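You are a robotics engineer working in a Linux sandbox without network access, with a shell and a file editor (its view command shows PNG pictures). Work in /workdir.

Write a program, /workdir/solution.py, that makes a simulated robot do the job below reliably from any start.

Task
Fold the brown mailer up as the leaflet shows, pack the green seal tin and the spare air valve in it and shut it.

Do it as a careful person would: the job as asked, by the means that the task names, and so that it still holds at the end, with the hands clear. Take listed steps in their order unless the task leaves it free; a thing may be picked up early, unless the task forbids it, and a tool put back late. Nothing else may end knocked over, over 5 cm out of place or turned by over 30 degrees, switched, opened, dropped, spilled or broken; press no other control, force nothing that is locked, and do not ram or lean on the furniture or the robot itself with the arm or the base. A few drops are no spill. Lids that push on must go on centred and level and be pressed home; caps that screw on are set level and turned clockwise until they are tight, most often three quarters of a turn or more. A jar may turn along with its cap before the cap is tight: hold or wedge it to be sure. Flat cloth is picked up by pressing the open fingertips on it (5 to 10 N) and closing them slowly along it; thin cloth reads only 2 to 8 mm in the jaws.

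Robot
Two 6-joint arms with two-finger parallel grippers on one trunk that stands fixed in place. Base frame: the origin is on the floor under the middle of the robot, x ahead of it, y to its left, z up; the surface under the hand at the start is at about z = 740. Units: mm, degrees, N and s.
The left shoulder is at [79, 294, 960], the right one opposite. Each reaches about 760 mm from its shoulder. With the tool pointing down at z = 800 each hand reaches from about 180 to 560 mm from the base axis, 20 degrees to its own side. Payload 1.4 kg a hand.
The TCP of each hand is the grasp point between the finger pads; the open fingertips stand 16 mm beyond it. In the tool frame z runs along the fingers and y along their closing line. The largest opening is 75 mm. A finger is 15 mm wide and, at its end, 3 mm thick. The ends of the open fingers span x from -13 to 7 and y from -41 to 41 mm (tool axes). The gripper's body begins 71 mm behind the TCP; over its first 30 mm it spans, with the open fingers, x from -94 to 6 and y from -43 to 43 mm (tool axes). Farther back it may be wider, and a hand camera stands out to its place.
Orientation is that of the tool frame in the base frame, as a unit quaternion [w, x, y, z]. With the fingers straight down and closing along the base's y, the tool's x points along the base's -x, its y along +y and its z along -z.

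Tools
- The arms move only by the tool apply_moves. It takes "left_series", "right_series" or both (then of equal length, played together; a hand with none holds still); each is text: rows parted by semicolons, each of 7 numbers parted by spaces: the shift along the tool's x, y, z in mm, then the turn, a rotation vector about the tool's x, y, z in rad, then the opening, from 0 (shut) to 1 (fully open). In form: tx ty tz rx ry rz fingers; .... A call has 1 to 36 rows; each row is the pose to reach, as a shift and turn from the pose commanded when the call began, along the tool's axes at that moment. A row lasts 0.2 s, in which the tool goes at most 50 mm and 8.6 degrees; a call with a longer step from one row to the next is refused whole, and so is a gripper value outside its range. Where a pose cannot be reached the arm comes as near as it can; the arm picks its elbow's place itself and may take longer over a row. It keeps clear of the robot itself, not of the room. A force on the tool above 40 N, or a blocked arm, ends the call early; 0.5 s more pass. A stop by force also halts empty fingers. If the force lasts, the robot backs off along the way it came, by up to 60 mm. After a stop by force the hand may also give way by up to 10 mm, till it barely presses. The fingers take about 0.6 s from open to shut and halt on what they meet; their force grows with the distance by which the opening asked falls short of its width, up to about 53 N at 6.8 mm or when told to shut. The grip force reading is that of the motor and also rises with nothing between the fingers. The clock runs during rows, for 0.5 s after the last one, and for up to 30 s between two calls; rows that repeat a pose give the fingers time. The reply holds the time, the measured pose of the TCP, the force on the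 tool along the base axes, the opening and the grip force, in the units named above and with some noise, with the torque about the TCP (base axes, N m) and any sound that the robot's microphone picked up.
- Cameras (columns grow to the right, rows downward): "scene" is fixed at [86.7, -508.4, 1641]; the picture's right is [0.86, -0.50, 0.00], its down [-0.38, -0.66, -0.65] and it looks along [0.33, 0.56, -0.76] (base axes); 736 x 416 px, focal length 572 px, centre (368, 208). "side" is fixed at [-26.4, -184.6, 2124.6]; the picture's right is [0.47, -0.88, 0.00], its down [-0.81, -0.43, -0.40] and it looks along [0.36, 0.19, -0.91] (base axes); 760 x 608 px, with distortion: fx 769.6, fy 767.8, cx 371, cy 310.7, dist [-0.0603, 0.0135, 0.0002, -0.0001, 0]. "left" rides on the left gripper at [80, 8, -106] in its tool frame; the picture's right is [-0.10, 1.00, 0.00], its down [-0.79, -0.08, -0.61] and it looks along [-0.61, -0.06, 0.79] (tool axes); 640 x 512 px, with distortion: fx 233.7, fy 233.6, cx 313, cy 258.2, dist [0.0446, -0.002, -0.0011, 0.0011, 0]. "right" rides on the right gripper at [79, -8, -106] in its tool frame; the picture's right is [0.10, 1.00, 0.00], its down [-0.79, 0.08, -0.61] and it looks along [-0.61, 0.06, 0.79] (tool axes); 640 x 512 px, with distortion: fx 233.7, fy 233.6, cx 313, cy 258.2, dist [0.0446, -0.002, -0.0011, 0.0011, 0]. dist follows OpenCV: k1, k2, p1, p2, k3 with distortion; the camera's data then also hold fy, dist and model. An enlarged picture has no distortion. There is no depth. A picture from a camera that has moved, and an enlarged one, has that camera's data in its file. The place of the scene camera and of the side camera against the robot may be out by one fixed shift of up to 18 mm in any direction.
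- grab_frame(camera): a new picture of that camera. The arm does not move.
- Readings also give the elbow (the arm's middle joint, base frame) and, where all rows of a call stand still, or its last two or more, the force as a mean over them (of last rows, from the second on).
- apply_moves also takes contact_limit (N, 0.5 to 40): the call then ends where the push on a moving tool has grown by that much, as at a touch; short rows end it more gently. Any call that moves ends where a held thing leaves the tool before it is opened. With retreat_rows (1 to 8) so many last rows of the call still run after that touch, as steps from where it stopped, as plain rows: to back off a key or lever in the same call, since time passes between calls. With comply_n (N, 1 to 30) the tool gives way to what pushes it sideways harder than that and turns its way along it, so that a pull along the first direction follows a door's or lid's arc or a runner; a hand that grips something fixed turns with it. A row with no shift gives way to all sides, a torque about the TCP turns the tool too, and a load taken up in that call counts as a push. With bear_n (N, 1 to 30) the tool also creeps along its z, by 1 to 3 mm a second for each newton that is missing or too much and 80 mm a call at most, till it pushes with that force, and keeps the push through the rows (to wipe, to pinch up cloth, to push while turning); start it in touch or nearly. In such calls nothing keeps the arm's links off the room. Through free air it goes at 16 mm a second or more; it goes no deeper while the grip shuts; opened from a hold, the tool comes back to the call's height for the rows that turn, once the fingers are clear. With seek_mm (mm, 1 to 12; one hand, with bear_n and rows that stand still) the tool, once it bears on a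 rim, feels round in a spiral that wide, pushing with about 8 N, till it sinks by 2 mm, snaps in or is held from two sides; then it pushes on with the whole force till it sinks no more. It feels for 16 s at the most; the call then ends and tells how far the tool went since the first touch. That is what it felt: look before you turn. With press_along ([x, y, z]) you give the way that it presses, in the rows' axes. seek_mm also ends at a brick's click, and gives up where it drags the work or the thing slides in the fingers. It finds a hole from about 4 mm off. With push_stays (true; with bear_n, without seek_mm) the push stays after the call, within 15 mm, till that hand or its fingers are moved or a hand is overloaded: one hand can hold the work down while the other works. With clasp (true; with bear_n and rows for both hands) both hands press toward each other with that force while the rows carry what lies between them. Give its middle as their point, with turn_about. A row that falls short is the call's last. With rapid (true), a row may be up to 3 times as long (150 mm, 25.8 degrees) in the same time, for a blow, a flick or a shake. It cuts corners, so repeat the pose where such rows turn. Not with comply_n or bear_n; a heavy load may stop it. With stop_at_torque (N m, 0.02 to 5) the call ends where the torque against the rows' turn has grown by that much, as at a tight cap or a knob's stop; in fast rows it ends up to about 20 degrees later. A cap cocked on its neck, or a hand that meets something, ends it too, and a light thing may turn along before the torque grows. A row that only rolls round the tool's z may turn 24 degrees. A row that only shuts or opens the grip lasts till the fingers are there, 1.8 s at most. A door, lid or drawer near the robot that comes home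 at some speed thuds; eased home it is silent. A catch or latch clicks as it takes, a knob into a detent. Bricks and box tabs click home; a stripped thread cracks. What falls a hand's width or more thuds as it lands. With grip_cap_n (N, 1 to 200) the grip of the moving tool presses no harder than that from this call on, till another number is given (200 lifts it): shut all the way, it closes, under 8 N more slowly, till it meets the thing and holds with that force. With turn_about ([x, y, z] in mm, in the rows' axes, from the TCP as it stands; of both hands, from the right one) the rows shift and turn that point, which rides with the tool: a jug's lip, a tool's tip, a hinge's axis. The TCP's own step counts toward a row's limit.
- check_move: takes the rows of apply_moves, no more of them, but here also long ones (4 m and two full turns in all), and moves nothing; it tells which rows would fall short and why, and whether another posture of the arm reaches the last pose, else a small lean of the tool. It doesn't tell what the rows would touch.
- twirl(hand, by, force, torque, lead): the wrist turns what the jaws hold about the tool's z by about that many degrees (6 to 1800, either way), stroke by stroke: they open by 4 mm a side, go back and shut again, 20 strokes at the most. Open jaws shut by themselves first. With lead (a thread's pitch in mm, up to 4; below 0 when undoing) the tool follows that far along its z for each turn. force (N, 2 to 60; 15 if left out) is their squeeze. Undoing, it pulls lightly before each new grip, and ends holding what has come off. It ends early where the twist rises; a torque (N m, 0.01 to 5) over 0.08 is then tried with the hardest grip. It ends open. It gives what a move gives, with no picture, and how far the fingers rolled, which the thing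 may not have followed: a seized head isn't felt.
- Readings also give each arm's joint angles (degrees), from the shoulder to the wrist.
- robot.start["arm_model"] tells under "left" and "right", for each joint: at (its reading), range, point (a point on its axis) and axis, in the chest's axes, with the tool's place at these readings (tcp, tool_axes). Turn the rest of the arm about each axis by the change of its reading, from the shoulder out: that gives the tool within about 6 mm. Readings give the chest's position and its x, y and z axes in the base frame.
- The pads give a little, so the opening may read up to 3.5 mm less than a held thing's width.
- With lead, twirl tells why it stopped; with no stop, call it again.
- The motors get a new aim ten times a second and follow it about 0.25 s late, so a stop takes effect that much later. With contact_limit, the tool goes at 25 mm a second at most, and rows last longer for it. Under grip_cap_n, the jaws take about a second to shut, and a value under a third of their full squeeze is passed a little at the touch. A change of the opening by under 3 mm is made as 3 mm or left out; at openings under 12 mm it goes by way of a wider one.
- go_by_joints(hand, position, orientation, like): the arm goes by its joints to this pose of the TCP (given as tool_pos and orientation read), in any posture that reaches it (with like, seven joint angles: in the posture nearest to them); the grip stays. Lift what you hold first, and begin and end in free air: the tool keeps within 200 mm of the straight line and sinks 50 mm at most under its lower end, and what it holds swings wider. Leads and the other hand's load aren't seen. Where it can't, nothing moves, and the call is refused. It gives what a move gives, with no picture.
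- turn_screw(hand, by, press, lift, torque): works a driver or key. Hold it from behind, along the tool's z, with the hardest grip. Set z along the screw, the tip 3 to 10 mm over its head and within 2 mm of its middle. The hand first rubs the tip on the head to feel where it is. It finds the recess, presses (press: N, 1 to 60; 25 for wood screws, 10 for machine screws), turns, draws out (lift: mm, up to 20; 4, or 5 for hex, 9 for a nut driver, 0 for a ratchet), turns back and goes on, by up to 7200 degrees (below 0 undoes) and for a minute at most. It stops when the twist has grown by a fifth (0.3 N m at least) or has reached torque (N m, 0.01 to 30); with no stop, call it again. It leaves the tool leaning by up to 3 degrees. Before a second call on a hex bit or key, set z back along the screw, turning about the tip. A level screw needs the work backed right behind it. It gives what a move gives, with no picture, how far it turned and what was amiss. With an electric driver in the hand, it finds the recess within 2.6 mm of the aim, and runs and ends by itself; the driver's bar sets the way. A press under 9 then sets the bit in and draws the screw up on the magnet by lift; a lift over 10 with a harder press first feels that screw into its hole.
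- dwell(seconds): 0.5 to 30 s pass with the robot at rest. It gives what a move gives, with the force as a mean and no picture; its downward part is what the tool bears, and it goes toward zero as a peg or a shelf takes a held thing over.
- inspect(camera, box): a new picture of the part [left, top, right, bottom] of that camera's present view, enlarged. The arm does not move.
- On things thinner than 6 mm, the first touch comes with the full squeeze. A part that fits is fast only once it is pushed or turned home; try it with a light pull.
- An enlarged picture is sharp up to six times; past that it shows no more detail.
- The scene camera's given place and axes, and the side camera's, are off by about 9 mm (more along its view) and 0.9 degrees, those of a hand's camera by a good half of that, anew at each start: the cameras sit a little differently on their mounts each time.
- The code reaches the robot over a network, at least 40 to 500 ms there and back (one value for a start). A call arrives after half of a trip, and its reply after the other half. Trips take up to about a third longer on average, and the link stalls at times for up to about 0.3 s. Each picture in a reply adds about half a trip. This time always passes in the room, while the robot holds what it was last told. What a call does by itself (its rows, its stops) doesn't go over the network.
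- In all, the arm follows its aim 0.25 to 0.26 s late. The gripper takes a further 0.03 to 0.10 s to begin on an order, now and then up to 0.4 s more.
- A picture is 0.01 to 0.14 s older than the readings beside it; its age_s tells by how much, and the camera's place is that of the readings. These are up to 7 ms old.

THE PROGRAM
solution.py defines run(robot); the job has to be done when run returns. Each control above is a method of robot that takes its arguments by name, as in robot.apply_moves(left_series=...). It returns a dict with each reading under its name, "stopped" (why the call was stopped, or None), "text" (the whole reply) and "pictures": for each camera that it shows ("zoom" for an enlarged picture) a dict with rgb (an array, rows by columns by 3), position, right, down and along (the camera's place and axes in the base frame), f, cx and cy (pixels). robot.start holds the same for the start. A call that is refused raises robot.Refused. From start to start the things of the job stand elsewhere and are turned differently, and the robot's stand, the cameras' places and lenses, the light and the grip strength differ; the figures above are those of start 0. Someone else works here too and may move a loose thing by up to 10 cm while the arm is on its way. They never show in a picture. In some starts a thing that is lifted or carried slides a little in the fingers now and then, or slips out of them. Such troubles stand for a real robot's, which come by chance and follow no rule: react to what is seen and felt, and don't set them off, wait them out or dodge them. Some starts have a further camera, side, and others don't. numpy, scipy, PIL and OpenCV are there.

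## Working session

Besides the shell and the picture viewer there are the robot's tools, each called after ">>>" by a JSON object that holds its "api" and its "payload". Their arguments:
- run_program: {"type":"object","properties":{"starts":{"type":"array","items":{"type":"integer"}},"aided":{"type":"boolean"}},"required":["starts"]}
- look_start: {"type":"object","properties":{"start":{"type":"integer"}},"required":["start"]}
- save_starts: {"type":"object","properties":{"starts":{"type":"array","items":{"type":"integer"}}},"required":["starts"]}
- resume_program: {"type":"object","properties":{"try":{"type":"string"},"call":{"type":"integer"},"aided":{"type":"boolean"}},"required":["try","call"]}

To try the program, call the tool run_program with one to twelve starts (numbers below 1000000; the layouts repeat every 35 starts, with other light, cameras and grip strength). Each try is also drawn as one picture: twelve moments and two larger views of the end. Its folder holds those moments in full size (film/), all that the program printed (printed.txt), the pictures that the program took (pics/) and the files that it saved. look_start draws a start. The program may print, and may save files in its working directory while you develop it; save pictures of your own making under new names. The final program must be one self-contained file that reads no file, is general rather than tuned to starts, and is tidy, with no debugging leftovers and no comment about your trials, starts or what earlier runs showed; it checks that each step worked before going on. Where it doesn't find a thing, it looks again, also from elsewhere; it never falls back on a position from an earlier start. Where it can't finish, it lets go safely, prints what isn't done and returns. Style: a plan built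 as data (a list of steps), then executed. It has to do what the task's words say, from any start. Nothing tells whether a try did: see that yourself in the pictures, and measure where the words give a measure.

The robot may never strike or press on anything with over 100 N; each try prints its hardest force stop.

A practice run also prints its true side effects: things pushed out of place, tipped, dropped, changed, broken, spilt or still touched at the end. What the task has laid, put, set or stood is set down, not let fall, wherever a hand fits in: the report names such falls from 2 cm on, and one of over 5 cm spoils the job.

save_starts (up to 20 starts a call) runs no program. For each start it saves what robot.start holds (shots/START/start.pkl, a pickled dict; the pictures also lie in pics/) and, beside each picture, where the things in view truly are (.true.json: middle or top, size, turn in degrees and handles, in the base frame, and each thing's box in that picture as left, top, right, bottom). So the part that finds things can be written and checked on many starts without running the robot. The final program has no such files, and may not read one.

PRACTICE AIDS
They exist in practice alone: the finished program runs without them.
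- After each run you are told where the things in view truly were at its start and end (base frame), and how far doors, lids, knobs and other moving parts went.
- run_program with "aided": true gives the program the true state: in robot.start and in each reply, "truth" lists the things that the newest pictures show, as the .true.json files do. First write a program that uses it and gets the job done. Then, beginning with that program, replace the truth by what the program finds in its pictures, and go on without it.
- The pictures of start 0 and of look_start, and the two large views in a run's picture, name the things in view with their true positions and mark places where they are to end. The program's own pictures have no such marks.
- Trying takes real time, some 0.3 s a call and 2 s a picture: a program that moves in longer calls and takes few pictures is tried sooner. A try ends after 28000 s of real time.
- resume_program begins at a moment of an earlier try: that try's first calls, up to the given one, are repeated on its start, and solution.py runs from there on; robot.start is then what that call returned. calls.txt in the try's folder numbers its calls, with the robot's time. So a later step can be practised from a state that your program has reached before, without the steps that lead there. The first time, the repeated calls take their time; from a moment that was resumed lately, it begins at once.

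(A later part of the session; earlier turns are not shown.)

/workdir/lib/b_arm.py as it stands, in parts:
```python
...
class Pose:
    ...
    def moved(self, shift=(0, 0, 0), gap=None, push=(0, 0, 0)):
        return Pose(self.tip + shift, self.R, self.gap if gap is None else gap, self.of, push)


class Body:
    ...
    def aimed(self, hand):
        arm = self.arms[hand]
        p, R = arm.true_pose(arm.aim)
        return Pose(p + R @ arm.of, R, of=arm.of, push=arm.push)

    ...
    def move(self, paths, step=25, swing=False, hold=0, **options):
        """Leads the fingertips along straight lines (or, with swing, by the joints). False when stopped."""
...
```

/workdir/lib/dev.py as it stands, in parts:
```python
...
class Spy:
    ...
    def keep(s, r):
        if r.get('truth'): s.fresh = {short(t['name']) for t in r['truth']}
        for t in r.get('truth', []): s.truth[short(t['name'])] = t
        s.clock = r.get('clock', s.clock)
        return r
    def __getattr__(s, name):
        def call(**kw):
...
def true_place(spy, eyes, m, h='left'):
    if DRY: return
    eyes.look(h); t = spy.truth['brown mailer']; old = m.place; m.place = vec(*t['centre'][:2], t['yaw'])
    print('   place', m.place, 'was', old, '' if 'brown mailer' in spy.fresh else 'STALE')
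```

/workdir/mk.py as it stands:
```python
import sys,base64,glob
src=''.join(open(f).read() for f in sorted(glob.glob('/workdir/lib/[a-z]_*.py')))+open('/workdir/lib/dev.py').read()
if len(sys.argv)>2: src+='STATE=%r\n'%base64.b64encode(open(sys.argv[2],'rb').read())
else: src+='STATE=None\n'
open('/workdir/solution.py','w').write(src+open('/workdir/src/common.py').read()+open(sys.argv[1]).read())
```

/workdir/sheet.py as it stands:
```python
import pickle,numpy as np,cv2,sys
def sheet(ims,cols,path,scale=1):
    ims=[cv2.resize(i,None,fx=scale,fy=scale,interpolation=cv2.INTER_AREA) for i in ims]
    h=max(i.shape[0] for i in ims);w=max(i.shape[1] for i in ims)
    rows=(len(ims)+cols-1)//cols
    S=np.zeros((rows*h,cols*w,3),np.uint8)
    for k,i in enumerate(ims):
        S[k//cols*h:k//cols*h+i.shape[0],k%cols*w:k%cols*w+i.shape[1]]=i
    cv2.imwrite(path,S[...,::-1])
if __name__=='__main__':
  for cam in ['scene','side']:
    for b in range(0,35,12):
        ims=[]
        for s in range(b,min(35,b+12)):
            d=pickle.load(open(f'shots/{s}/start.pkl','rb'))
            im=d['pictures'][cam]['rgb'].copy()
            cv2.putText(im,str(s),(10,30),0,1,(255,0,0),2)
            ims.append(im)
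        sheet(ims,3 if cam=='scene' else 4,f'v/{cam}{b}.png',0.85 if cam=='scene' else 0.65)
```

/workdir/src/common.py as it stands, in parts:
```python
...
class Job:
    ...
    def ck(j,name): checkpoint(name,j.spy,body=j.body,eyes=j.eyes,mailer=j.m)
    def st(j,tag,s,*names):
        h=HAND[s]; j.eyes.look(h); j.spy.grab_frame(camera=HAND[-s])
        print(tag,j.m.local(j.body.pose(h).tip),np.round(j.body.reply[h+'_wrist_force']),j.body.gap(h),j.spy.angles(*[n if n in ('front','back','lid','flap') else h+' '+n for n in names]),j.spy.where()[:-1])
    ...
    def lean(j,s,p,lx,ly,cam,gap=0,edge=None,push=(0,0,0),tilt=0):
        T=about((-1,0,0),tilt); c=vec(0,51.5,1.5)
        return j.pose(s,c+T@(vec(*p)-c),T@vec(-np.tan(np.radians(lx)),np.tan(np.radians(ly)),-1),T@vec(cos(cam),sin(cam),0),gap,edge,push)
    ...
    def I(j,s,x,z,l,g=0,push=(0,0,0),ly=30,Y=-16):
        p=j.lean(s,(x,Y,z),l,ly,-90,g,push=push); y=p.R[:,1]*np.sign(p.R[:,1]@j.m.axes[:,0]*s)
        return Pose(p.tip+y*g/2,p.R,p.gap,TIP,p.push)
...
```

```bash
cd /workdir; cat src/x8.py; echo ------; cat src/x9.py; echo -----; cat src/x16.py; echo ----; cat dry.py; cat sh.py; ls runs/056_start17 runs/056_start17/pics | head -60; cat runs/056_start17/printed.txt
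```

```text
def run(robot):
    spy, body, eyes, m = begin(robot)
    P,H='left','right'
    def st(tag,h=P):
        eyes.look(h); print(tag, m.local(body.pose(P).tip), np.round(body.reply[P+'_wrist_force']), round(body.reply[H+'_wrist_force'][2]), spy.angles('back','lid','front','right outer','right back ear'), spy.where())
    hold=lambda z,f=0,n=0,y=92,t=52: m.pose((15,y,z),(-.25,-sin(t),-cos(t)),(1,0,0),0,of=vec(-1,3,16),push=(0,-n,-f))
    tip=lambda y,z,u=0,n=0,f=0,x=25,t=0: m.pose((x,y,z),(-sin(t),sin(u)*cos(t),-cos(u)*cos(t)),(1,0,0),0,of=vec(-1,-3,16),push=(0,n,-f))
    body.move({P:tip(-119,60),H:hold(50)},step=40,swing=True)
    body.move({H:[hold(14),hold(3,4)]},step=6)
    body.move({H:hold(3,16,2)},step=3); print('holder',m.local(body.pose(H).tip))
    for k in range(4):
        body.move({P:[tip(-119,10,-3),tip(-119,-2,-3,0,2)]},step=6)
        z=m.local(body.pose(P).tip)[2]
        arc=lambda a,r=164.3,u=-3,n=0,rad=0,t=0,f=0: tip(51.5-r*cos(a),z+r*sin(a),u,n+rad*cos(a)+f*sin(a),rad*sin(a)-f*cos(a),t=t)
        body.move({P:[tip(-113,z-2,-3,3,4),tip(-113,z-3,-3,8,6)]},step=3); st('pre')
        body.move({P:[arc(2,n=8)]},step=3)
        body.move({P:[arc(10,u=3,rad=8),arc(20,u=14,rad=7.5),arc(32,u=26,rad=7)]},step=6); st(32)
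        body.move({P:[arc(16,u=10,rad=4),arc(12,180)]},step=12); st('rest')
        if DRY or spy.now('back')>2: break
    else: return
    body.move({P:[tip(-119,8),tip(-119,z+1.5)]},step=8)
    body.move({P:[tip(-110,z+1.5,0,4),arc(6,163,10,4),arc(14,156,30,3)]},step=5); st('2nd')
    for a,r,u,t in ((28,135,48,10),(45,105,55,15),(65,88,52,15),(90,85,35,15)):
        body.move({P:arc(a,r,u,f=2,t=t)},step=12); st(a)
    checkpoint('s90', spy, body=body, eyes=eyes, mailer=m)
    sw=lambda a,f=3: arc(a,np.interp(a,[90,135],[85,66]),np.interp(a,[60,90,135],[52,35,8]),f=f,t=15)
    for a,wait in ((130,0),(130,0),(130,0),(130,5),(130,20),(130,0),(140,0)):
        body.move({P:[sw(k) for k in np.linspace(90,a,4)]},step=15)
        if wait: spy.dwell(seconds=wait)
        eyes.look(P); top=spy.angles('back','right outer')
        body.move({P:[sw(k,0) for k in np.linspace(a,50,4)]},step=20); eyes.look(P); print(a,wait,top,'->',spy.now('back'),round(spy.clock))
    spy.dwell(seconds=15); st('later')
------
def run(robot):
    spy, body, eyes, m = begin(robot)
    P,H='left','right'
    def st(tag,h=H):
        eyes.look(h); print(tag, m.local(body.pose(h).tip), np.round(body.reply[h+'_wrist_force']), body.gap(h), spy.angles('back','lid','front','right front ear'), spy.where())
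    hold=lambda z,f=0,n=0,y=92,t=52: m.pose((15,y,z),(-.25,-sin(t),-cos(t)),(1,0,0),0,of=vec(-1,3,16),push=(0,-n,-f))
    tip=lambda y,z,u=0,n=0,f=0,x=25,t=0: m.pose((x,y,z),(-sin(t),sin(u)*cos(t),-cos(u)*cos(t)),(1,0,0),0,of=vec(-1,-3,16),push=(0,n,-f))
    arc=lambda a,r=164.3,u=-3,n=0,rad=0,t=0,f=0: tip(51.5-r*cos(a),-2+r*sin(a),u,n+rad*cos(a)+f*sin(a),rad*sin(a)-f*cos(a),t=t)
    sw=lambda a,f=3: arc(a,np.interp(a,[90,135],[85,66]),np.interp(a,[60,90,135],[52,35,8]),f=f,t=15)
    body.move({P:[sw(k) for k in np.linspace(90,130,4)]},step=15); spy.dwell(seconds=8)
    body.move({P:[sw(k,0) for k in np.linspace(130,70,4)]+[tip(-100,120,20)]},step=20)
    body.move({P:tip(-250,150,0),H:[hold(25),hold(150,y=130,t=20)]},step=25); st('standing',P)
    th=spy.now('back') or 86
    def grip(th,e,r=33,gap=None,f=0,x=42,b=24):
        up=vec(0,-cos(e),sin(e)); c=vec(x,51.5-103*cos(th),1.5+103*sin(th))
        return m.pose(c+r*up,-up*cos(b)-vec(sin(b),0,0),(1,0,0),gap,push=(0,0,-f))
    body.move({H:[grip(th,th,100,40).moved((0,0,0)),grip(th,th,33,40)]},step=20); body.settle(H); st('around')
    body.move({H:grip(th,th,33,0)},hold=3); st('pinched')
    body.move({H:[grip(k,90-4*k/th) for k in np.linspace(th,0,7)[1:]]},step=15); st('down')
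    body.move({H:[grip(0,e,f=4) for e in (100,112)]},step=10); st(112)
    body.move({H:[grip(0,e,f=4) for e in (124,138)]},step=10); st(138)
    spy.dwell(seconds=8); st('held')
    body.move({H:[grip(0,e,f=2) for e in (120,100,86)]},step=15); st('back')
    checkpoint('walls', spy, body=body, eyes=eyes, mailer=m)
    body.move({H:grip(0,86,gap=40)},hold=2); st('open'); st('open',P)
-----
def run(robot):
    j=Job(robot); b,m,spy=j.body,j.m,j.spy; P,H='left','right'
    hold=lambda z,f=0,n=0,y=92,t=52: m.pose((15,y,z),(-.25,-sin(t),-cos(t)),(1,0,0),0,of=vec(-1,3,16),push=(0,-n,-f))
    tip=lambda y,z,u=0,n=0,f=0,x=25,t=0: m.pose((x,y,z),(-sin(t),sin(u)*cos(t),-cos(u)*cos(t)),(1,0,0),0,of=vec(-1,-3,16),push=(0,n,-f))
    arc=lambda a,r=164.3,u=-3,n=0,rad=0,t=0,f=0: tip(51.5-r*cos(a),-2+r*sin(a),u,n+rad*cos(a)+f*sin(a),rad*sin(a)-f*cos(a),t=t)
    sw=lambda a,f=3: arc(a,np.interp(a,[90,135],[85,66]),np.interp(a,[60,90,135],[52,35,8]),f=f,t=15)
    if DRY: b.jump(P,sw(90)); b.jump(H,hold(3))
    b.move({P:[sw(k) for k in np.linspace(90,133,4)]},step=15); spy.dwell(seconds=10); j.st('over',-1,'back')
    b.move({P:[sw(k,0) for k in np.linspace(130,70,4)]+[tip(-100,120,20)]},step=20)
    b.move({P:tip(-250,150,0),H:[hold(25),hold(150,y=130,t=20)]},step=25); j.st('standing',-1,'back')
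    th=spy.now('back') or 86
    def grip(th,e,r=33,gap=None,f=0,x=45,b=28):
        up=vec(0,-cos(e),sin(e)); c=vec(x,51.5-103*cos(th),1.5+103*sin(th))
        return m.pose(c+r*up,-up*cos(b)-vec(sin(b),0,0),(1,0,0),gap,push=(0,0,-f))
    b.move({H:[grip(th,th,100,50),grip(th,th,33,50)]},step=20); b.settle(H)
    b.move({H:grip(th,th,33,0)},hold=3)
    b.move({H:[grip(k,90-4*k/th) for k in np.linspace(th,0,7)[1:]],P:j.park(-1)},step=15); j.st('down',1,'back','front'); m.angles.update(back=84,front=90)
    true_place(spy,j.eyes,m); j.attach(1); j.carry(1,(445,-70,-90)); j.body.move({P:j.pose(-1,(200,-100,130),(-.3,0,-1),(1,-1,0),0)},step=35,swing=True)
    true_place(spy,j.eyes,m); j.attach(1); j.ck('turned')
    j.ears(-1); j.carry(1,(445,-20,-90),20)
    j.leave(1,58); true_place(spy,j.eyes,m); j.st('free',-1,'front','back'); j.take(-1,58); true_place(spy,j.eyes,m,'right'); j.attach(-1)
    j.ears(1); j.ck('ears'); j.erect(1); j.ck('ready'); j.side(1)
----
# development: plays solution.py kinematically and reports tight clearances.  usage: dry.py [x y yaw]
import sys,pickle,inspect
from clear import *
G={'__name__':'sol'}; exec(compile(open('/workdir/solution.py').read(),'solution.py','exec'),G); globals().update({k:v for k,v in G.items() if k[0]!='_'})
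place=[float(v) for v in sys.argv[1:4]] or [410,-30,-90]
class Fake:
    start=pickle.load(open('/workdir/shots/5/start.pkl','rb')); Refused=Exception
class FakeSpy:
    truth={'brown mailer':None}; calls=0; fresh=set(); clock=0
    def angles(s,*a): return ''
    def where(s): return ''
    def now(s,n): return 0
    def __getattr__(s,n): return lambda **k: BODY.reply
def setreply(b,h):
    arm=b.arms[h]; p,R=arm.forward(arm.aim); x,y,z,w=Rotation.from_matrix(R).as_quat()
    b.reply[h+'_tool_pos']=p; b.reply[h+'_orientation']=[w,x,y,z]; b.reply[h+'_finger_gap']=75*arm.opening; b.reply['stopped']=None
def flatcloud(arm,q,opening):
    c=cloud(arm,*arm.true_pose(q),5*round(15*opening)); return np.concatenate(list(c.values())),np.concatenate([[k]*len(v) for k,v in c.items()])
from plan import PC
TREE={n:cKDTree(v) for n,v in PC.items()}
def panel_gap(P,skip=()):
    best=(1e9,None,None)
    for name,(R,p) in M.frames().items():
        if name is None or name in skip: continue
        L=(P-p)@R; d=TREE[name].query(L,distance_upper_bound=30)[0]-1.5; i=d.argmin()
        if d[i]<best[0]: best=(d[i],name,i)
    return best
def play(self,sent,options):
    n=len(next(iter(sent.values()))); worst={}
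    def note(k,v,lim,txt):
        if v<lim and v<worst.get(k,(1e9,))[0]: worst[k]=(v,txt)
    still={h:flatcloud(a,a.aim,a.opening) for h,a in self.arms.items() if h not in sent}
    for i in sorted(set(range(n-1,-1,-2))):
        C=dict(still)
        for h,row in sent.items():
            _,op,q,lead,push=row[i]; C[h]=P,K=flatcloud(self.arms[h],q,op)
            sl=np.minimum(q-JOINT_LOW,JOINT_HIGH-q); note(h[0]+'J',sl.min(),3,f'J{sl.argmin()+1} row {i}/{n}')
            m=K!='finger'; j=P[m,2].argmin(); note(h[0]+'table',P[m,2][j]-TABLE,12,K[m][j]); note(h[0]+'tipz',P[~m,2].min()-TABLE,-3,'')
            low=(P[:,2]<930)&(K!='fore')
            if low.any(): note(h[0]+'trunk',P[low,0].min()-150,15,'')
            if i==n-1:
                d,name,j=panel_gap(P[m]); note(h[0]+'panel',d,6,f'{K[m][j]}-{name}')
            if M.angles['back']>45 and M.angles['lid']<10:
                d,name,j=panel_gap(P,[k for k in PANELS if k not in ('lid','flap','left wing','right wing')]); note(h[0]+'lid',d,8,f'{K[j]}-{name} row {i}')
        d,j=cKDTree(C['left'][0]).query(C['right'][0],distance_upper_bound=60); k=d.argmin()
        if d[k]<60: note('hands',d[k],25,f"{C['left'][1][j[k]]}-{C['right'][1][k]} row {i}/{n}")
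    for h,row in sent.items():
        arm=self.arms[h]; arm.command,arm.opening,arm.aim,arm.lead,arm.push=row[-1]; setreply(self,h)
    ROWS[0]+=n+3
    if worst:
        fr=[f for f in inspect.stack() if f.filename=='solution.py' and f.function not in ('move','settle')]
        print('  DRY',fr[0].function,fr[0].lineno,'; '.join(f'{k} {v:.0f} {t}' for k,(v,t) in worst.items()))
    return True
ROWS=[0]
Body.play=play; Body.rows=G['_rows']; Eyes.look=lambda s,h:None
def jump(self,h,pose):
    arm=self.arms[h]; arm.aim=arm.motors(pose.p,pose.R); setreply(self,h); self.resync(h)
Body.jump=jump
def begin(robot):
    global BODY,M
    BODY=b=Body(robot); b.reply=dict(b.reply); b.robot=FakeSpy(); M=Mailer(*place)
    for h,s in (('left',1),('right',-1)): b.arms[h].opening=0; b.jump(h,Pose(vec(320,s*330,880),DOWNW(),0))
    return b.robot,b,Eyes(b),M
G['begin']=begin; G['checkpoint']=lambda *a,**k:None; G['print']=lambda *a,**k:None; G['DRY']=True
G['run'](Fake()); print('dry time',ROWS[0]*0.2)
# usage: sh.py run cols scale name1 name2 ...
import sys,cv2,glob
from sheet import sheet
run,cols,scale=sys.argv[1],int(sys.argv[2]),float(sys.argv[3]); ims=[]
run=glob.glob(f'runs/{run}*')[0]
for n in sys.argv[4:]:
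    f=sorted(glob.glob(f'{run}/pics/{n}*.png')+glob.glob(f'{run}/{n}*.png'))[0]; im=cv2.imread(f)[...,::-1].copy(); cv2.putText(im,n,(8,28),0,.9,(255,0,0),2); ims.append(im)
sheet(ims,cols,'v/s.png',scale)
runs/056_start17:
calls.txt
ck_ear.pkl
ck_ears.pkl
ck_flat.pkl
ck_locked.pkl
film
film.png
pics
printed.txt
solution.py

runs/056_start17/pics:
115_left.json
115_left.png
117_left.json
117_left.png
121_left.json
121_left.png
122_right.json
122_right.png
125_left.json
125_left.png
126_right.json
126_right.png
129_left.json
129_left.png
130_right.json
130_right.png
132_left.json
132_left.png
133_right.json
133_right.png
136_left.json
136_left.png
137_right.json
137_right.png
140_left.json
140_left.png
141_right.json
141_right.png
147_left.json
147_left.png
157_right.json
157_right.png
161_right.json
161_right.png
162_left.json
162_left.png
165_right.json
165_right.png
166_left.json
166_left.png
169_right.json
169_right.png
170_left.json
170_left.png
172_right.json
172_right.png
173_left.json
   place [435. -69. -89.] was [432.5 -70.8 -89.8] 
fe [-67.3 -24.7  34.7] [3. 1. 2.] 0.0 LFE=140 front=91 [435.0, -69.0, 742.0] -89.
fe rest [-136.6    4.9   70.8] [-1. -2. -5.] 0.0 LFE=82 front=91 back=60 [435.0, -69.0, 742.0] -89.
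behind [-111.8   91.7   22.9] [-8.  1.  4.] 0.0 LBE=0 back=60 [435.0, -69.0, 742.0] -89.
be1 [-94.9  21.3  34.4] [ 6. -1. -4.] 0.0 LBE=87 back=77 LFE=82 [435.0, -69.0, 742.0] -89.
be [-66.2  33.8  34.6] [-5.  3.  3.] 0.0 LBE=132 back=68 LFE=82 [435.0, -69.0, 742.0] -89.
be rest [-199.6  -56.9  119.7] [-6.  2. -1.] 0.0 LBE=132? back=68 LFE=71 [435.0, -69.0, 742.0] -89.
   place [440. -41. -91.] was [435.4 -39.5 -90.6] 
   place [445. -41. -91.] was [440. -41. -91.] 
fe [ 69.7 -27.9  33. ] [ 6. -1. -3.] 0.0 RFE=138 front=89 [445.0, -40.0, 741.0] -91.
fe rest [138.3   2.4  69. ] [-5.  2.  0.] 0.0 RFE=81 front=90 back=68 [445.0, -40.0, 741.0] -91.
behind [114.   86.7  17.9] [10. -1. -3.] 0.0 RBE=0 back=68 [445.0, -40.0, 741.0] -91.
be1 [95.6 16.9 31.2] [ 5. -2. -5.] 0.0 RBE=87 back=78 RFE=81 [441.0, -41.0, 741.0] -93.
be [67.7 33.4 30.5] [-5. -2.  4.] 0.0 RBE=130 back=68 RFE=81 [441.0, -41.0, 741.0] -92.
be rest [200.3 -59.3 119. ] [-6.  0.  0.] 0.0 RBE=75 back=68 RFE=78 [441.0, -41.0, 741.0] -92.
CHECKPOINT ears call 146
down [183.3 -18.6  19.8] [ 4. -3. -5.] 0.0 RO=11 RT=14 RI=7 back=68 RBE=75 RFE=78 front=84 [430.0, -32.0, 742.0] -91.
raised [113.3 -19.4  76.5] [ 5. -3. -3.] 40.4 RO=77 RT=12 RI=5 back=68 RBE=84 RFE=87 front=84 [430.0, -32.0, 742.0] -91.
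flat [ 78.3 -19.7  52.4] [-6. -2.  6.] 43.6 RO=90 RT=59 RI=43 back=68 RBE=94 RFE=90 front=92 [438.0, -39.0, 741.0] -91.
CHECKPOINT flat call 158
   place [436. -36. -90.] was [433.1 -38.7 -90.4] 
free [-196.5 -100.2  135.4] [-2.  1. -2.] 0.0 LO=-0? LT=1 LI=1 back=68 LBE=76? LFE=71 front=83 [436.0, -36.0, 741.0] -90.
around [-95.1  41.6  40. ] [-2.  0.  1.] 40.0 LO=-0 LT=1 LI=1? back=68 LBE=76 LFE=71 front=83 [436.0, -36.0, 741.0] -90.
CHECKPOINT ear call 173
erect [ 84.2 -23.8  49.9] [-3. -2.  3.] 43.6 RO=86 RT=69 RI=40 back=69? RBE=89 RFE=89 front=83 [436.0, -37.0, 741.0] -90.
135 [ 82.9 -18.7  34.9] [-3. -1.  4.] 34.8 RO=88 RT=74 RI=65 back=69? RBE=89 RFE=89 front=83 [436.0, -37.0, 741.0] -90.
160 [ 87.9 -17.5  30. ] [-4. -2.  4.] 22.4 RO=89 RT=75 RI=86 back=91 RBE=89 RFE=89 front=83 [436.0, -37.0, 741.0] -90.
shut [ 89.5 -18.   28.9] [-5. -7. 10.] 12.4 RO=90 RT=69 RI=106 back=91 RBE=90 RFE=90 front=83 [436.0, -37.0, 741.0] -90.
open [ 95.4 -20.1  26.7] [ 3.  3. -4.] 35.6 RO=90 RT=69 RI=95 back=91 RBE=90 RFE=90 front=83 [436.0, -37.0, 741.0] -90.
CHECKPOINT locked call 188
```

```bash
cd /workdir; ls runs/056_start17/pics/*.png | tail -14; python3 sh.py 056 2 1.0 183_ 184_ 186_ 187_ ; python3 - <<'E'
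import json
t=json.load(open('/workdir/shots/17/pics/000_scene.true.json')) if False else None
import glob
print(glob.glob('/workdir/shots/17/*'),glob.glob('/workdir/shots/17/pics/*'))
E
```

```text
runs/056_start17/pics/200_left.png
runs/056_start17/pics/201_right.png
runs/056_start17/pics/208_left.png
runs/056_start17/pics/209_right.png
runs/056_start17/pics/212_right.png
runs/056_start17/pics/213_left.png
runs/056_start17/pics/216_right.png
runs/056_start17/pics/217_left.png
runs/056_start17/pics/219_right.png
runs/056_start17/pics/220_left.png
runs/056_start17/pics/222_right.png
runs/056_start17/pics/223_left.png
runs/056_start17/pics/225_right.png
runs/056_start17/pics/226_left.png
['/workdir/shots/17/start.pkl', '/workdir/shots/17/pics'] ['/workdir/shots/17/pics/000_scene.png', '/workdir/shots/17/pics/000_left.json', '/workdir/shots/17/pics/000_left.png', '/workdir/shots/17/pics/000_side.true.json', '/workdir/shots/17/pics/000_scene.json', '/workdir/shots/17/pics/000_scene.true.json', '/workdir/shots/17/pics/000_right.true.json', '/workdir/shots/17/pics/000_right.png', '/workdir/shots/17/pics/000_left.true.json', '/workdir/shots/17/pics/000_side.json', '/workdir/shots/17/pics/000_right.json', '/workdir/shots/17/pics/000_side.png']Traceback (most recent call last):
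  File "/workdir/sh.py", line 7, in <module>
    f=sorted(glob.glob(f'{run}/pics/{n}*.png')+glob.glob(f'{run}/{n}*.png'))[0]; im=cv2.imread(f)[...,::-1].copy(); cv2.putText(im,n,(8,28),0,.9,(255,0,0),2); ims.append(im)
      ~~~~~~~~~~~~~~~~~~~~~~~~~~~~~~~~~~~~~~~~~~~~~~~~~~~~~~~~~~~~~~~~~~~~~~^^^
IndexError: list index out of range
```

View /workdir/start0/pics/000_side.png

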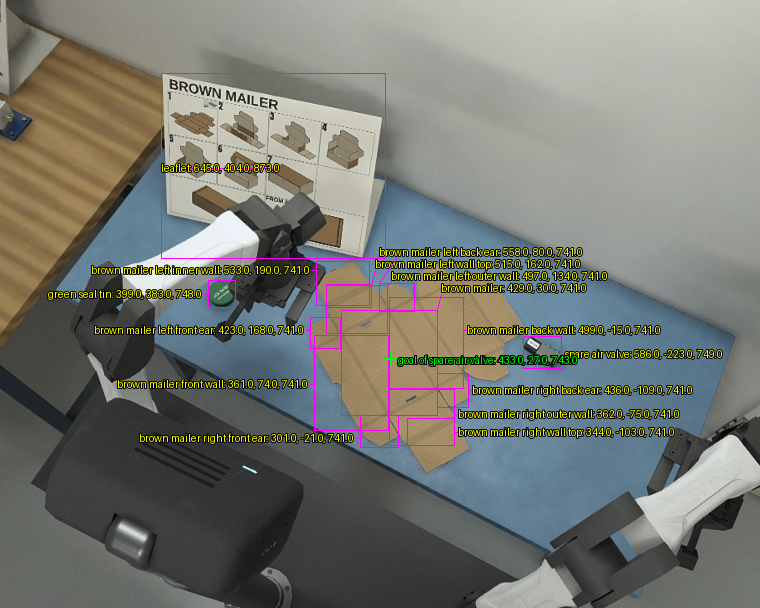

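```bash
cd /workdir; python3 sh.py 056 2 1.0 222_ 223_ 225_ 226_ ; python3 - <<'E'
import json
t=json.load(open('/workdir/shots/17/pics/000_side.true.json'))
for x in t: print(x)
E
```

```text
time_s
things
```

View /workdir/v/s.png

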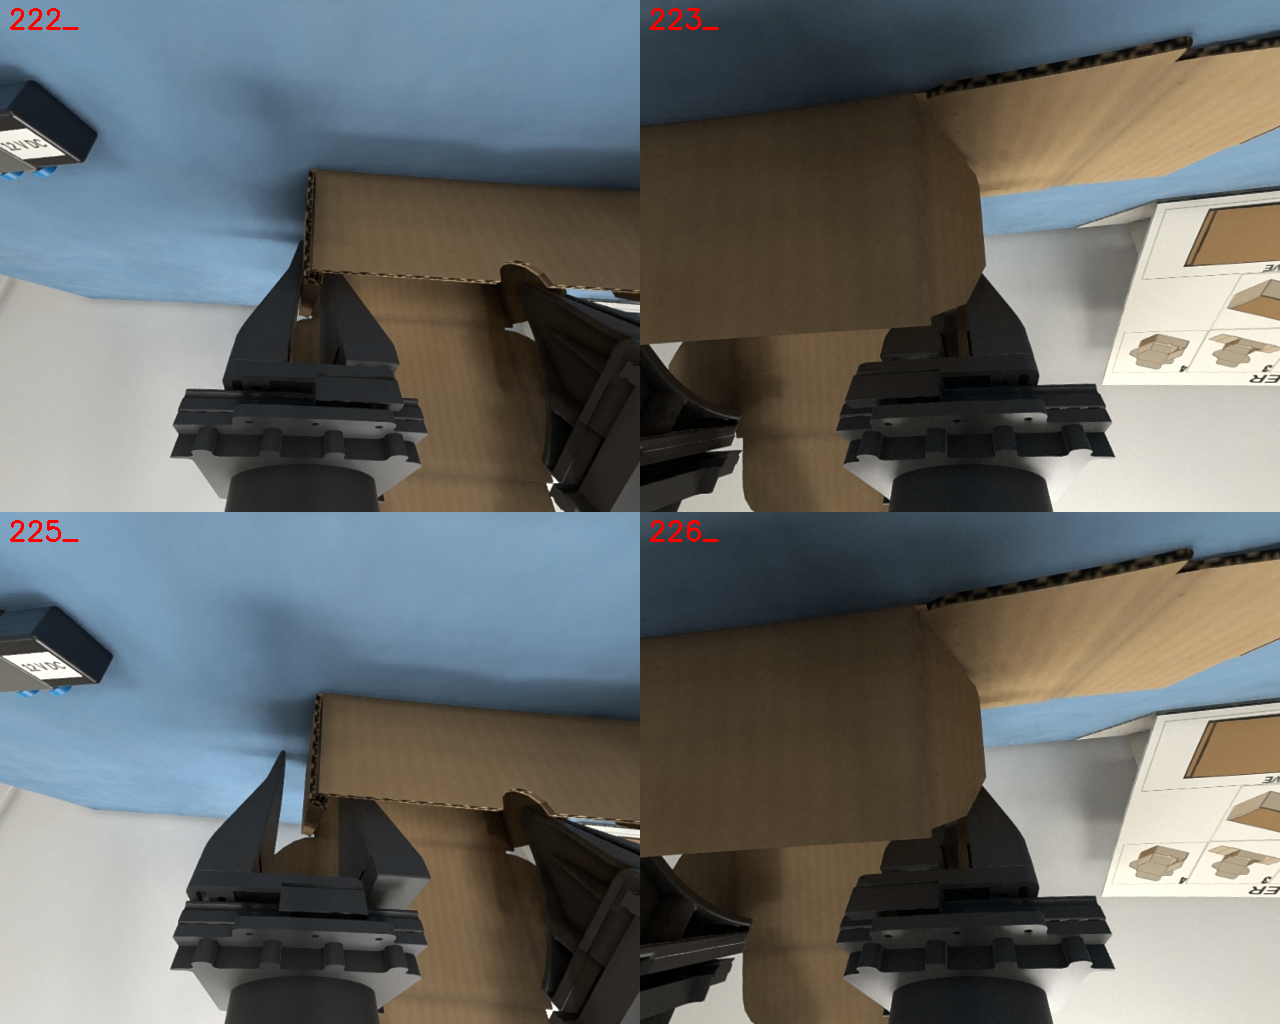

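```bash
cd /workdir; python3 - <<'E'
import json
t=json.load(open('/workdir/shots/17/pics/000_side.true.json'))
for x in t['things']: print({k:v for k,v in x.items() if k not in('box',)})
E
for r in 041 042 043 044; do echo == $r; cat runs/${r}_*/printed.txt | cut -c1-150 | tail -32; done
```

```text
{'name': 'brown mailer', 'centre': [478.0, 32.0, 741.0], 'size': [186.0, 103.0, 3.0], 'yaw': -171.0, 'tilt': 0, 'foot_top_z': [740.0, 743.0]}
{'name': 'green seal tin', 'centre': [373.0, 213.0, 748.0], 'size': [53.0, 53.0, 17.0], 'yaw': -3.0, 'tilt': 0, 'foot_top_z': [740.0, 757.0]}
{'name': 'brown mailer inside', 'top': [479.0, 28.0, 743.0], 'size': [142.0, 76.0], 'yaw': -171.0}
{'name': 'spare air valve', 'centre': [382.0, -257.0, 749.0], 'size': [68.0, 33.0, 19.0], 'yaw': 108.0, 'tilt': 0, 'foot_top_z': [740.0, 759.0]}
{'name': 'brown mailer right front ear', 'centre': [355.0, 95.0, 741.0], 'handles': [[339.0, 89.0, 741.0]], 'moves': 'turns', 'axis': [-0.15, 0.99, 0.0], 'pivot': [377.0, 100.0, 741.0], 'now': -0.0, 'shut_open': [90.0, 0.0]}
{'name': 'brown mailer right lid wing', 'centre': [400.0, -144.0, 741.0], 'handles': [[380.0, -157.0, 741.0]], 'moves': 'turns', 'axis': [-0.15, 0.99, 0.0], 'pivot': [422.0, -139.0, 741.0], 'now': 0.0, 'shut_open': [90.0, 0.0]}
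{'name': 'brown mailer right back ear', 'centre': [379.0, -64.0, 741.0], 'handles': [[362.0, -63.0, 741.0]], 'moves': 'turns', 'axis': [-0.15, 0.99, 0.0], 'pivot': [402.0, -63.0, 741.0], 'now': 0.0, 'shut_open': [90.0, 0.0]}
{'name': 'brown mailer front wall', 'centre': [466.0, 113.0, 741.0], 'moves': 'turns', 'axis': [0.99, 0.15, 0.0], 'pivot': [470.0, 83.0, 741.0], 'now': 0.0, 'shut_open': [90.0, 0.0]}
{'name': 'brown mailer right inner wall', 'centre': [290.0, 3.0, 741.0], 'handles': [[267.0, 0.0, 741.0]], 'moves': 'turns', 'axis': [-0.15, 0.99, 0.0], 'pivot': [319.0, 8.0, 741.0], 'now': -0.0, 'shut_open': [90.0, 0.0]}
{'name': 'brown mailer right wall top', 'centre': [322.0, 8.0, 741.0], 'moves': 'turns', 'axis': [-0.15, 0.99, 0.0], 'pivot': [326.0, 9.0, 741.0], 'now': -0.0, 'shut_open': [90.0, 0.0]}
{'name': 'brown mailer right outer wall', 'centre': [356.0, 13.0, 741.0], 'moves': 'turns', 'axis': [-0.15, 0.99, 0.0], 'pivot': [386.0, 18.0, 741.0], 'now': -0.0, 'shut_open': [90.0, 0.0]}
{'name': 'brown mailer lid', 'centre': [503.0, -128.0, 741.0], 'moves': 'turns', 'axis': [-0.99, -0.15, 0.0], 'pivot': [495.0, -79.0, 741.0], 'now': -0.0, 'shut_open': [90.0, 0.0]}
{'name': 'brown mailer back wall', 'centre': [491.0, -49.0, 741.0], 'moves': 'turns', 'axis': [-0.99, -0.15, 0.0], 'pivot': [486.0, -19.0, 741.0], 'now': -0.0, 'shut_open': [90.0, 0.0]}
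{'name': 'brown mailer tuck flap', 'centre': [515.0, -204.0, 741.0], 'handles': [[517.0, -223.0, 741.0]], 'moves': 'turns', 'axis': [-0.99, -0.15, 0.0], 'pivot': [510.0, -177.0, 741.0], 'now': -0.0, 'shut_open': [90.0, 0.0]}
{'name': 'brown mailer left front ear', 'centre': [577.0, 129.0, 741.0], 'handles': [[594.0, 128.0, 741.0]], 'moves': 'turns', 'axis': [0.15, -0.99, 0.0], 'pivot': [554.0, 128.0, 741.0], 'now': -0.0, 'shut_open': [90.0, 0.0]}
{'name': 'brown mailer left outer wall', 'centre': [601.0, 51.0, 741.0], 'moves': 'turns', 'axis': [0.15, -0.99, 0.0], 'pivot': [570.0, 47.0, 741.0], 'now': -0.0, 'shut_open': [90.0, 0.0]}
== 041
holder [17.3 90.3  1.5]
pre [  26.8 -117.4   -1.9] [ 2.  5. 13.] 20 back=-0 lid=0 front=-0 RO=0 RBE=0 [478.0, 32.0, 742.0] -171.0
32 [ 23.5 -78.1  83.9] [ 7. -3. -2.] 19 back=0 lid=0 front=0 RO=0 RBE=0 [478.0, 33.0, 742.0] -171.0
rest [  24.8 -120.9   35. ] [-8.  2.  2.] 19 back=0 lid=0 front=0 RO=0 RBE=0 [478.0, 33.0, 742.0] -171.0
pre [  25.9 -117.7   -2.1] [-3.  9. 14.] 17 back=0 lid=0 front=0 RO=0 RBE=0 [478.0, 33.0, 742.0] -171.0
32 [ 25.2 -89.5  79.5] [ 7.  0. -2.] 18 back=26 lid=0 front=6 RO=0 RBE=0 [479.0, 27.0, 765.0] -171.0
rest [  23.6 -121.5   36.6] [-6.  2.  1.] 18 back=7 lid=0 front=1 RO=0 RBE=0 [478.0, 32.0, 748.0] -171.0
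2nd [ 25.1 -98.5  36. ] [ 6. -0. -3.] 18 back=17 lid=0 front=2 RO=1 RBE=0 [478.0, 31.0, 757.0] -171.0
28 [ 26.6 -79.   53. ] [ 4.  6. -2.] 18 back=28 lid=0 front=6 RO=1 RBE=0 [479.0, 27.0, 766.0] -171.0
45 [ 29.2 -23.7  71.7] [-0.  3.  3.] 18 back=44 lid=0 front=6 RO=1 RBE=0 [480.0, 18.0, 778.0] -171.0
65 [23.5 14.3 79.7] [-6.  4.  2.] 18 back=64 lid=0 front=1 RO=1 RBE=0 [483.0, 4.0, 788.0] -171.0
90 [22.6 54.8 86.9] [-6.  6.  3.] 18 back=92 lid=0 front=1 RO=1 RBE=0 [486.0, -20.0, 793.0] -171.0
CHECKPOINT s90 call 62
130 0 back=135 RO=-1 -> 77.5 110
130 0 back=136 RO=-1 -> 82.2 116
130 0 back=135 RO=-1 -> 84.0 122
130 5 back=136 RO=-1 -> 86.1 135
130 20 back=136 RO=-1 -> 86.3 162
130 0 back=136 RO=-1 -> 86.4 168
140 0 back=138 RO=-2 -> 86.5 175
later [29.  -8.4 57.3] [-0.  0.  3.] 17 back=86 lid=1 front=-1 RO=-1 RBE=0 [486.0, -15.0, 793.0] -171.0
== 042
standing [  26.1 -250.2  153.7] [ 0.  0. -2.] 0.0 back=75 lid=0 front=-0 RFE=-0 [496.0, -9.0, 792.0] -173.0
   LIMIT right joint 4 [ 47.   59.3  22.5  87.3 -24.5  38. ]
around [ 41.9  16.6 132.9] [2. 4. 1.] 40.0 back=75 lid=0 front=-0 RFE=-0 [496.0, -9.0, 792.0] -173.0
pinched [ 39.7  16.9 134.7] [5. 6. 5.] 2.4 back=72 lid=0 front=2 RFE=-0 [497.0, -4.0, 791.0] -171.0
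down [ 41.2 -47.8  36.1] [ 4.  4. 10.] 2.4 back=68 lid=0 front=88 RFE=-0 [492.0, 31.0, 742.0] -171.0
112 [ 42.9 -35.2  32.5] [-1. -1. 10.] 2.4 back=68 lid=0 front=111 RFE=-0 [492.0, 31.0, 741.0] -171.0
138 [ 42.1 -25.   22.2] [ 1. -2. 11.] 2.4 back=56 lid=-0 front=138 RFE=-4 [494.0, 33.0, 742.0] -171.0
held [ 42.1 -25.   22.2] [ 1. -2. 11.] 2.4 back=56 lid=-0 front=139 RFE=-5 [494.0, 33.0, 741.0] -171.0
back [ 36.6 -58.6  37. ] [-3. -5.  7.] 2.4 back=59 lid=-0 front=88 RFE=-1 [495.0, 41.0, 742.0] -172.0
CHECKPOINT walls call 84
open [ 43.9 -49.9  32. ] [-3. -4. -1.] 40.4 back=59 lid=-0 front=82 RFE=-1 [495.0, 41.0, 741.0] -172.0
open [  25.5 -250.5  154.9] [ 2. -0. -0.] 0.0 back=59 lid=-0 front=82 RFE=-1 [495.0, 41.0, 741.0] -172.0
== 043
top 135.6 135.4
rel 85.3
5s 85.1
fork 84.9
to 72.6 -> 74.3 74.3 fork 84
to 60.4 -> 64.4 64.4 fork 74
to 82.7 -> 76.2 76.2 fork 64
to 87.2 -> 82.4 81.4 fork 72
to 48.0 -> 58.4 58.8 fork 59
to 82.4 -> 76.3 76.3 fork 64
to 92.3 -> 82.6 81.5 fork 77
== 044
   place [ 495.   41. -172.] was [ 474.7   33.4 -170.5] 
   place [449. -31. -90.] was [452. -25. -90.] 
CHECKPOINT turned call 88
fe [-67.5 -27.1  35.2] [ 7. -1. -4.] 0.0 LFE=138 front=89 [450.0, -32.0, 742.0] -91.
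fe rest [-134.8    3.9   72.8] [ 0. -1. -4.] 0.0 LFE=80 front=89 back=60 [450.0, -32.0, 742.0] -91.
behind [-126.1   97.4   31.4] [ 6. -0. -2.] 0.0 LBE=0 back=60 [450.0, -32.0, 742.0] -91.
be [-64.4  28.   41.1] [-4.  3.  3.] 0.0 LBE=33 back=76 LFE=80 [450.0, -31.0, 742.0] -90.
be rest [-199.5  -57.   119.5] [-7.  1. -1.] 0.0 LBE=33? back=76 LFE=80 [450.0, -31.0, 742.0] -90.
   place [451. -32. -91.] was [449. -31. -90.] 
   place [453. -30. -91.] was [451. -32. -91.] 
fe [ 69.7 -29.1  32.6] [ 6. -1. -2.] 0.0 RFE=134 front=90 [454.0, -26.0, 743.0] -90.
fe rest [138.1   1.1  68.7] [-6.  1.  2.] 0.0 RFE=78 front=90 back=74 [453.0, -26.0, 742.0] -91.
behind [127.8  82.9  28.8] [10. -2. -4.] 0.0 RBE=0 back=74 [453.0, -27.0, 742.0] -91.
be [66.  27.  38.3] [-3. -2.  3.] 0.0 RBE=26 back=77 RFE=78 [444.0, -28.0, 742.0] -92.
be rest [200.6 -58.5 119.1] [-7. -1. -0.] 0.0 RBE=26? back=77 RFE=78 [444.0, -28.0, 742.0] -92.
CHECKPOINT ears call 139
```

```bash
cd /workdir; cat > src/x20.py <<'E'
def run(robot):
    j=Job(robot); b,m,spy=j.body,j.m,j.spy; s=1; h='right'; I=lambda *a,**k: j.I(s,*a,**k)
    def go(tag,p,**k):
        b.move({h:p},**k); print('   ',{k:v for k,v in b.reply.items() if 'sound' in k or 'hear' in k}, b.reply['text'][-200:] if tag=='a' else ''); j.st(tag,s,*N)
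    go('a',[I(72,14,0,36,ly=20,Y=-8)],step=5)
    go('push',[I(80,14,0,36,(3,0,0),ly=20,Y=-8),I(86,14,0,36,(7,0,0),ly=20,Y=-8)],step=3)
    go('shut',[I(86,14,0,0,ly=20,Y=-8)],step=3,hold=3)
    go('lean-',[I(86,14,-6,0,ly=20,Y=-8)],step=3,hold=3)
    go('down',[I(86,12,-6,0,(0,0,-15),ly=20,Y=-8)],step=3,hold=3)
    go('open',[I(68,20,0,44,ly=20,Y=-8)],step=5,hold=3)
    print(b.reply['text'])
E
python3 mk.py src/x20.py runs/056_start17/ck_locked.pkl; tail -3 runs/056_start17/calls.txt | cut -c1-200
```

```text
186 323.7 s apply_moves
187 324.0 s grab_frame
188 324.5 s grab_frame
```

>>> {"api": "resume_program", "payload": {"try": "056_start17", "call": 188, "aided": true}}

```text
start 17: the program ran to its end; ended at 342 s after 18 calls; force stops 0; side effects: parcel left back ear is still touched; parcel flap is still touched; picture: runs/057_start17/film.png
truly, at the start (base frame, mm): brown mailer middle [478.0, 32.0, 741.0], turned -171.0 degrees; green seal tin middle [373.0, 213.0, 748.0], turned -3.0 degrees; brown mailer inside top [479.0, 28.0, 743.0], turned -171.0 degrees; spare air valve middle [382.0, -257.0, 749.0], turned 108.0 degrees; brown mailer right front ear middle [355.0, 95.0, 741.0], turned to -0.0 degrees (shut 90.0, open 0.0); brown mailer right lid wing middle [400.0, -144.0, 741.0], turned to 0.0 degrees (shut 90.0, open 0.0); brown mailer right back ear middle [379.0, -64.0, 741.0], turned to 0.0 degrees (shut 90.0, open 0.0); brown mailer front wall middle [466.0, 113.0, 741.0], turned to 0.0 degrees (shut 90.0, open 0.0); brown mailer right inner wall middle [290.0, 3.0, 741.0], turned to -0.0 degrees (shut 90.0, open 0.0); brown mailer right wall top middle [322.0, 8.0, 741.0], turned to -0.0 degrees (shut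 90.0, open 0.0); brown mailer right outer wall middle [356.0, 13.0, 741.0], turned to -0.0 degrees (shut 90.0, open 0.0); brown mailer lid middle [503.0, -128.0, 741.0], turned to -0.0 degrees (shut 90.0, open 0.0); brown mailer back wall middle [491.0, -49.0, 741.0], turned to -0.0 degrees (shut 90.0, open 0.0); brown mailer tuck flap middle [515.0, -204.0, 741.0], turned to -0.0 degrees (shut 90.0, open 0.0); brown mailer left front ear middle [577.0, 129.0, 741.0], turned to -0.0 degrees (shut 90.0, open 0.0); brown mailer left outer wall middle [601.0, 51.0, 741.0], turned to -0.0 degrees (shut 90.0, open 0.0)
truly, at the end (base frame, mm): brown mailer middle [446.0, -28.0, 741.0], turned -88.0 degrees; green seal tin middle [373.0, 213.0, 748.0], turned -3.0 degrees; brown mailer inside top [450.0, -28.0, 743.0], turned -88.0 degrees; spare air valve middle [377.0, -266.0, 749.0], turned 105.0 degrees; brown mailer right front ear middle [416.0, -119.0, 773.0], turned to 89.8 degrees (shut 90.0, open 0.0); brown mailer left back ear middle [471.0, 63.0, 770.0], turned to 88.4 degrees (shut 90.0, open 0.0); brown mailer right outer wall middle [449.0, -121.0, 772.0], turned to 90.3 degrees (shut 90.0, open 0.0); brown mailer right inner wall middle [449.0, -114.0, 775.0], turned to 109.4 degrees (shut 90.0, open 0.0); brown mailer right wall top middle [449.0, -118.0, 804.0], turned to 69.5 degrees (shut 90.0, open 0.0); brown mailer left front ear middle [409.0, 68.0, 773.0], turned to 70.7 degrees (shut 90.0, open 0.0); brown mailer left outer wall middle [442.0, 96.0, 742.0], turned to 0.9 degrees (shut 90.0, open 0.0); brown mailer right back ear middle [477.0, -117.0, 770.0], turned to 89.7 degrees (shut 90.0, open 0.0); brown mailer left lid wing middle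 [493.0, 78.0, 852.0], turned to 1.2 degrees (shut 90.0, open 0.0); brown mailer left wall top middle [441.0, 129.0, 743.0], turned to 1.0 degrees (shut 90.0, open 0.0); brown mailer back wall middle [497.0, -27.0, 772.0], turned to 91.3 degrees (shut 90.0, open 0.0); brown mailer front wall middle [391.0, -30.0, 771.0], turned to 82.8 degrees (shut 90.0, open 0.0)
truly, parts that move: brown mailer right front ear turns from 90 (shut) to 0 (open) degrees: -0 at the start, -1.1 to 138.5 on the way, 89.8 at the end; brown mailer right lid wing turns from 90 (shut) to 0 (open) degrees: 0 at the start, 0 to 0.2 on the way, 0.2 at the end; brown mailer right back ear turns from 90 (shut) to 0 (open) degrees: 0 at the start, -0.7 to 130.7 on the way, 89.7 at the end; brown mailer front wall turns from 90 (shut) to 0 (open) degrees: 0 at the start, 0 to 92.5 on the way, 82.8 at the end; brown mailer right inner wall turns from 90 (shut) to 0 (open) degrees: -0 at the start, -0.1 to 114.3 on the way, 109.4 at the end; brown mailer right wall top turns from 90 (shut) to 0 (open) degrees: -0 at the start, -0 to 74.9 on the way, 69.5 at the end; brown mailer right outer wall turns from 90 (shut) to 0 (open) degrees: -0 at the start, -0 to 90.4 on the way, 90.3 at the end; brown mailer lid turns from 90 (shut) to 0 (open) degrees: -0 at the start, -0.5 to -0 on the way, -0.5 at the end
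    {} elbow: [217.9, -224.0, 1173.0]
right joints allow a turn about the tool's z of: [90.0, -150.0]
chest position: [-0.6, 0.0, 960.0]
chest axes: [[1.0, 0.0, 0.0003], [0.0, 1.0, 0.0], [-0.0003, 0.0, 1.0]]
a [87.5 -5.  14.9] [-5. -1.  3.] 35.8 RO=88 RT=66 RI=91 back=91 RBE=89 RFE=89 front=83 [443.0, -39.0, 742.0] -87.
    {} 
push [111.4 -10.5  10.8] [ 5.  8. -4.] 36.0 RO=90 RT=66 RI=114 back=91 RBE=90 RFE=90 front=83 [443.0, -40.0, 742.0] -87.
    {} 
shut [ 96.2 -13.3  12.5] [-5. -5.  4.] 8.6 RO=90 RT=67 RI=113 back=91 RBE=90 RFE=90 front=83 [443.0, -42.0, 744.0] -88.
    {} 
lean- [ 89.1 -10.3  15.4] [ -8. -11.   8.] 9.2 RO=90 RT=69 RI=111 back=91 RBE=90 RFE=90 front=83 [446.0, -34.0, 745.0] -88.
    {} 
down [ 84.5 -14.2   5.4] [-1. -8. 27.] 9.6 RO=90 RT=70 RI=110 back=91 RBE=90 RFE=90 front=83 [446.0, -28.0, 741.0] -88.
    {} 
open [ 92.9 -10.8  18.3] [ 5.  3. -3.] 44.4 RO=90 RT=70 RI=109 back=91 RBE=90 RFE=90 front=83 [446.0, -28.0, 741.0] -88.
clock: 341.5
left_tool_pos: [454.9, 55.6, 788.7]
left_orientation: [0.454, 0.019, 0.891, 0.014]
left_wrist_force: [3.2, 1.5, 12.3]
left_mean force: [2.16, 2.26, 12.41]
left_torque: [-0.13, 0.5, -0.05]
left_finger_gap: 2.0
left_grip_force: 59.9
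left_joint angles: [40.9, 35.5, 0.0, 121.2, -22.6, 122.4, 24.4]
left_elbow: [190.9, 185.8, 1175.1]
right_tool_pos: [422.4, -126.6, 773.7]
right_orientation: [0.158, 0.054, 0.986, 0.012]
right_wrist_force: [5.0, 3.4, -2.8]
right_mean force: [4.87, 3.62, -2.69]
right_torque: [-0.05, 0.08, -0.08]
right_finger_gap: 44.4
right_grip_force: 0.0
right_joint angles: [25.5, 35.3, 0.0, 107.6, 20.4, 97.4, 30.7]
right_elbow: [216.0, -226.1, 1175.1]
right joints allow a turn about the tool's z of: [90.0, -150.0]
chest position: [-0.4, 0.0, 960.0]
chest axes: [[1.0, 0.0, 0.0001], [0.0, 1.0, 0.0], [-0.0001, 0.0, 1.0]]
```

```bash
cd /workdir; python3 - <<'E'
import re
s=open('lib/dev.py').read()
s=s.replace("            return r\n        return call","""            for l in r.get('text', '').split('\\n'):
                if any(w in l.lower() for w in ('sound', 'click', 'heard', 'thud', 'crack')): print('   HEAR', s.calls, l[:150])
            return r
        return call""")
open('lib/dev.py','w').write(s)
E
cat > src/x20.py <<'E'
def run(robot):
    j=Job(robot); b,m,spy=j.body,j.m,j.spy; s=1; h='right'; I=lambda *a,**k: j.I(s,*a,**k)
    def go(tag,p,**k):
        b.move({h:p},**k); j.st(tag,s,*N)
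    go('a',[I(72,14,0,36,ly=20,Y=-8)],step=5)
    go('push',[I(80,14,0,36,(3,0,0),ly=20,Y=-8),I(86,14,0,36,(5,0,0),ly=20,Y=-8)],step=3)
    go('back',[I(70,14,0,44,ly=20,Y=-8)],step=3)
    go('up',[I(70,100,0,44,ly=20,Y=-8)],step=10)
    p=b.aimed('left'); b.move({'left':p.moved(gap=30)},hold=2); j.st('free',s,*N)
    b.move({'left':p.moved((0,0,80),gap=30)},step=10); j.st('free',s,*N); true_place(spy,j.eyes,m); j.ck('one')
    go('front',[j.lean(s,(40,-90,100),10,0,-90),j.lean(s,(40,-75,45),10,0,-90)],step=15)
    b.move({'left':[j.lean(-1,(-60,-10,100),45,10,-90)]},step=15)
E
python3 mk.py src/x20.py runs/056_start17/ck_locked.pkl; python3 dry.py 436 -36 -90
```

```text
  DRY run 750 hands 0 finger-carriage row 30/31
dry time 29.8
```

```bash
cd /workdir; head -n -2 src/x20.py > t && mv t src/x20.py; python3 mk.py src/x20.py runs/056_start17/ck_locked.pkl
```

```text
(no output)
```

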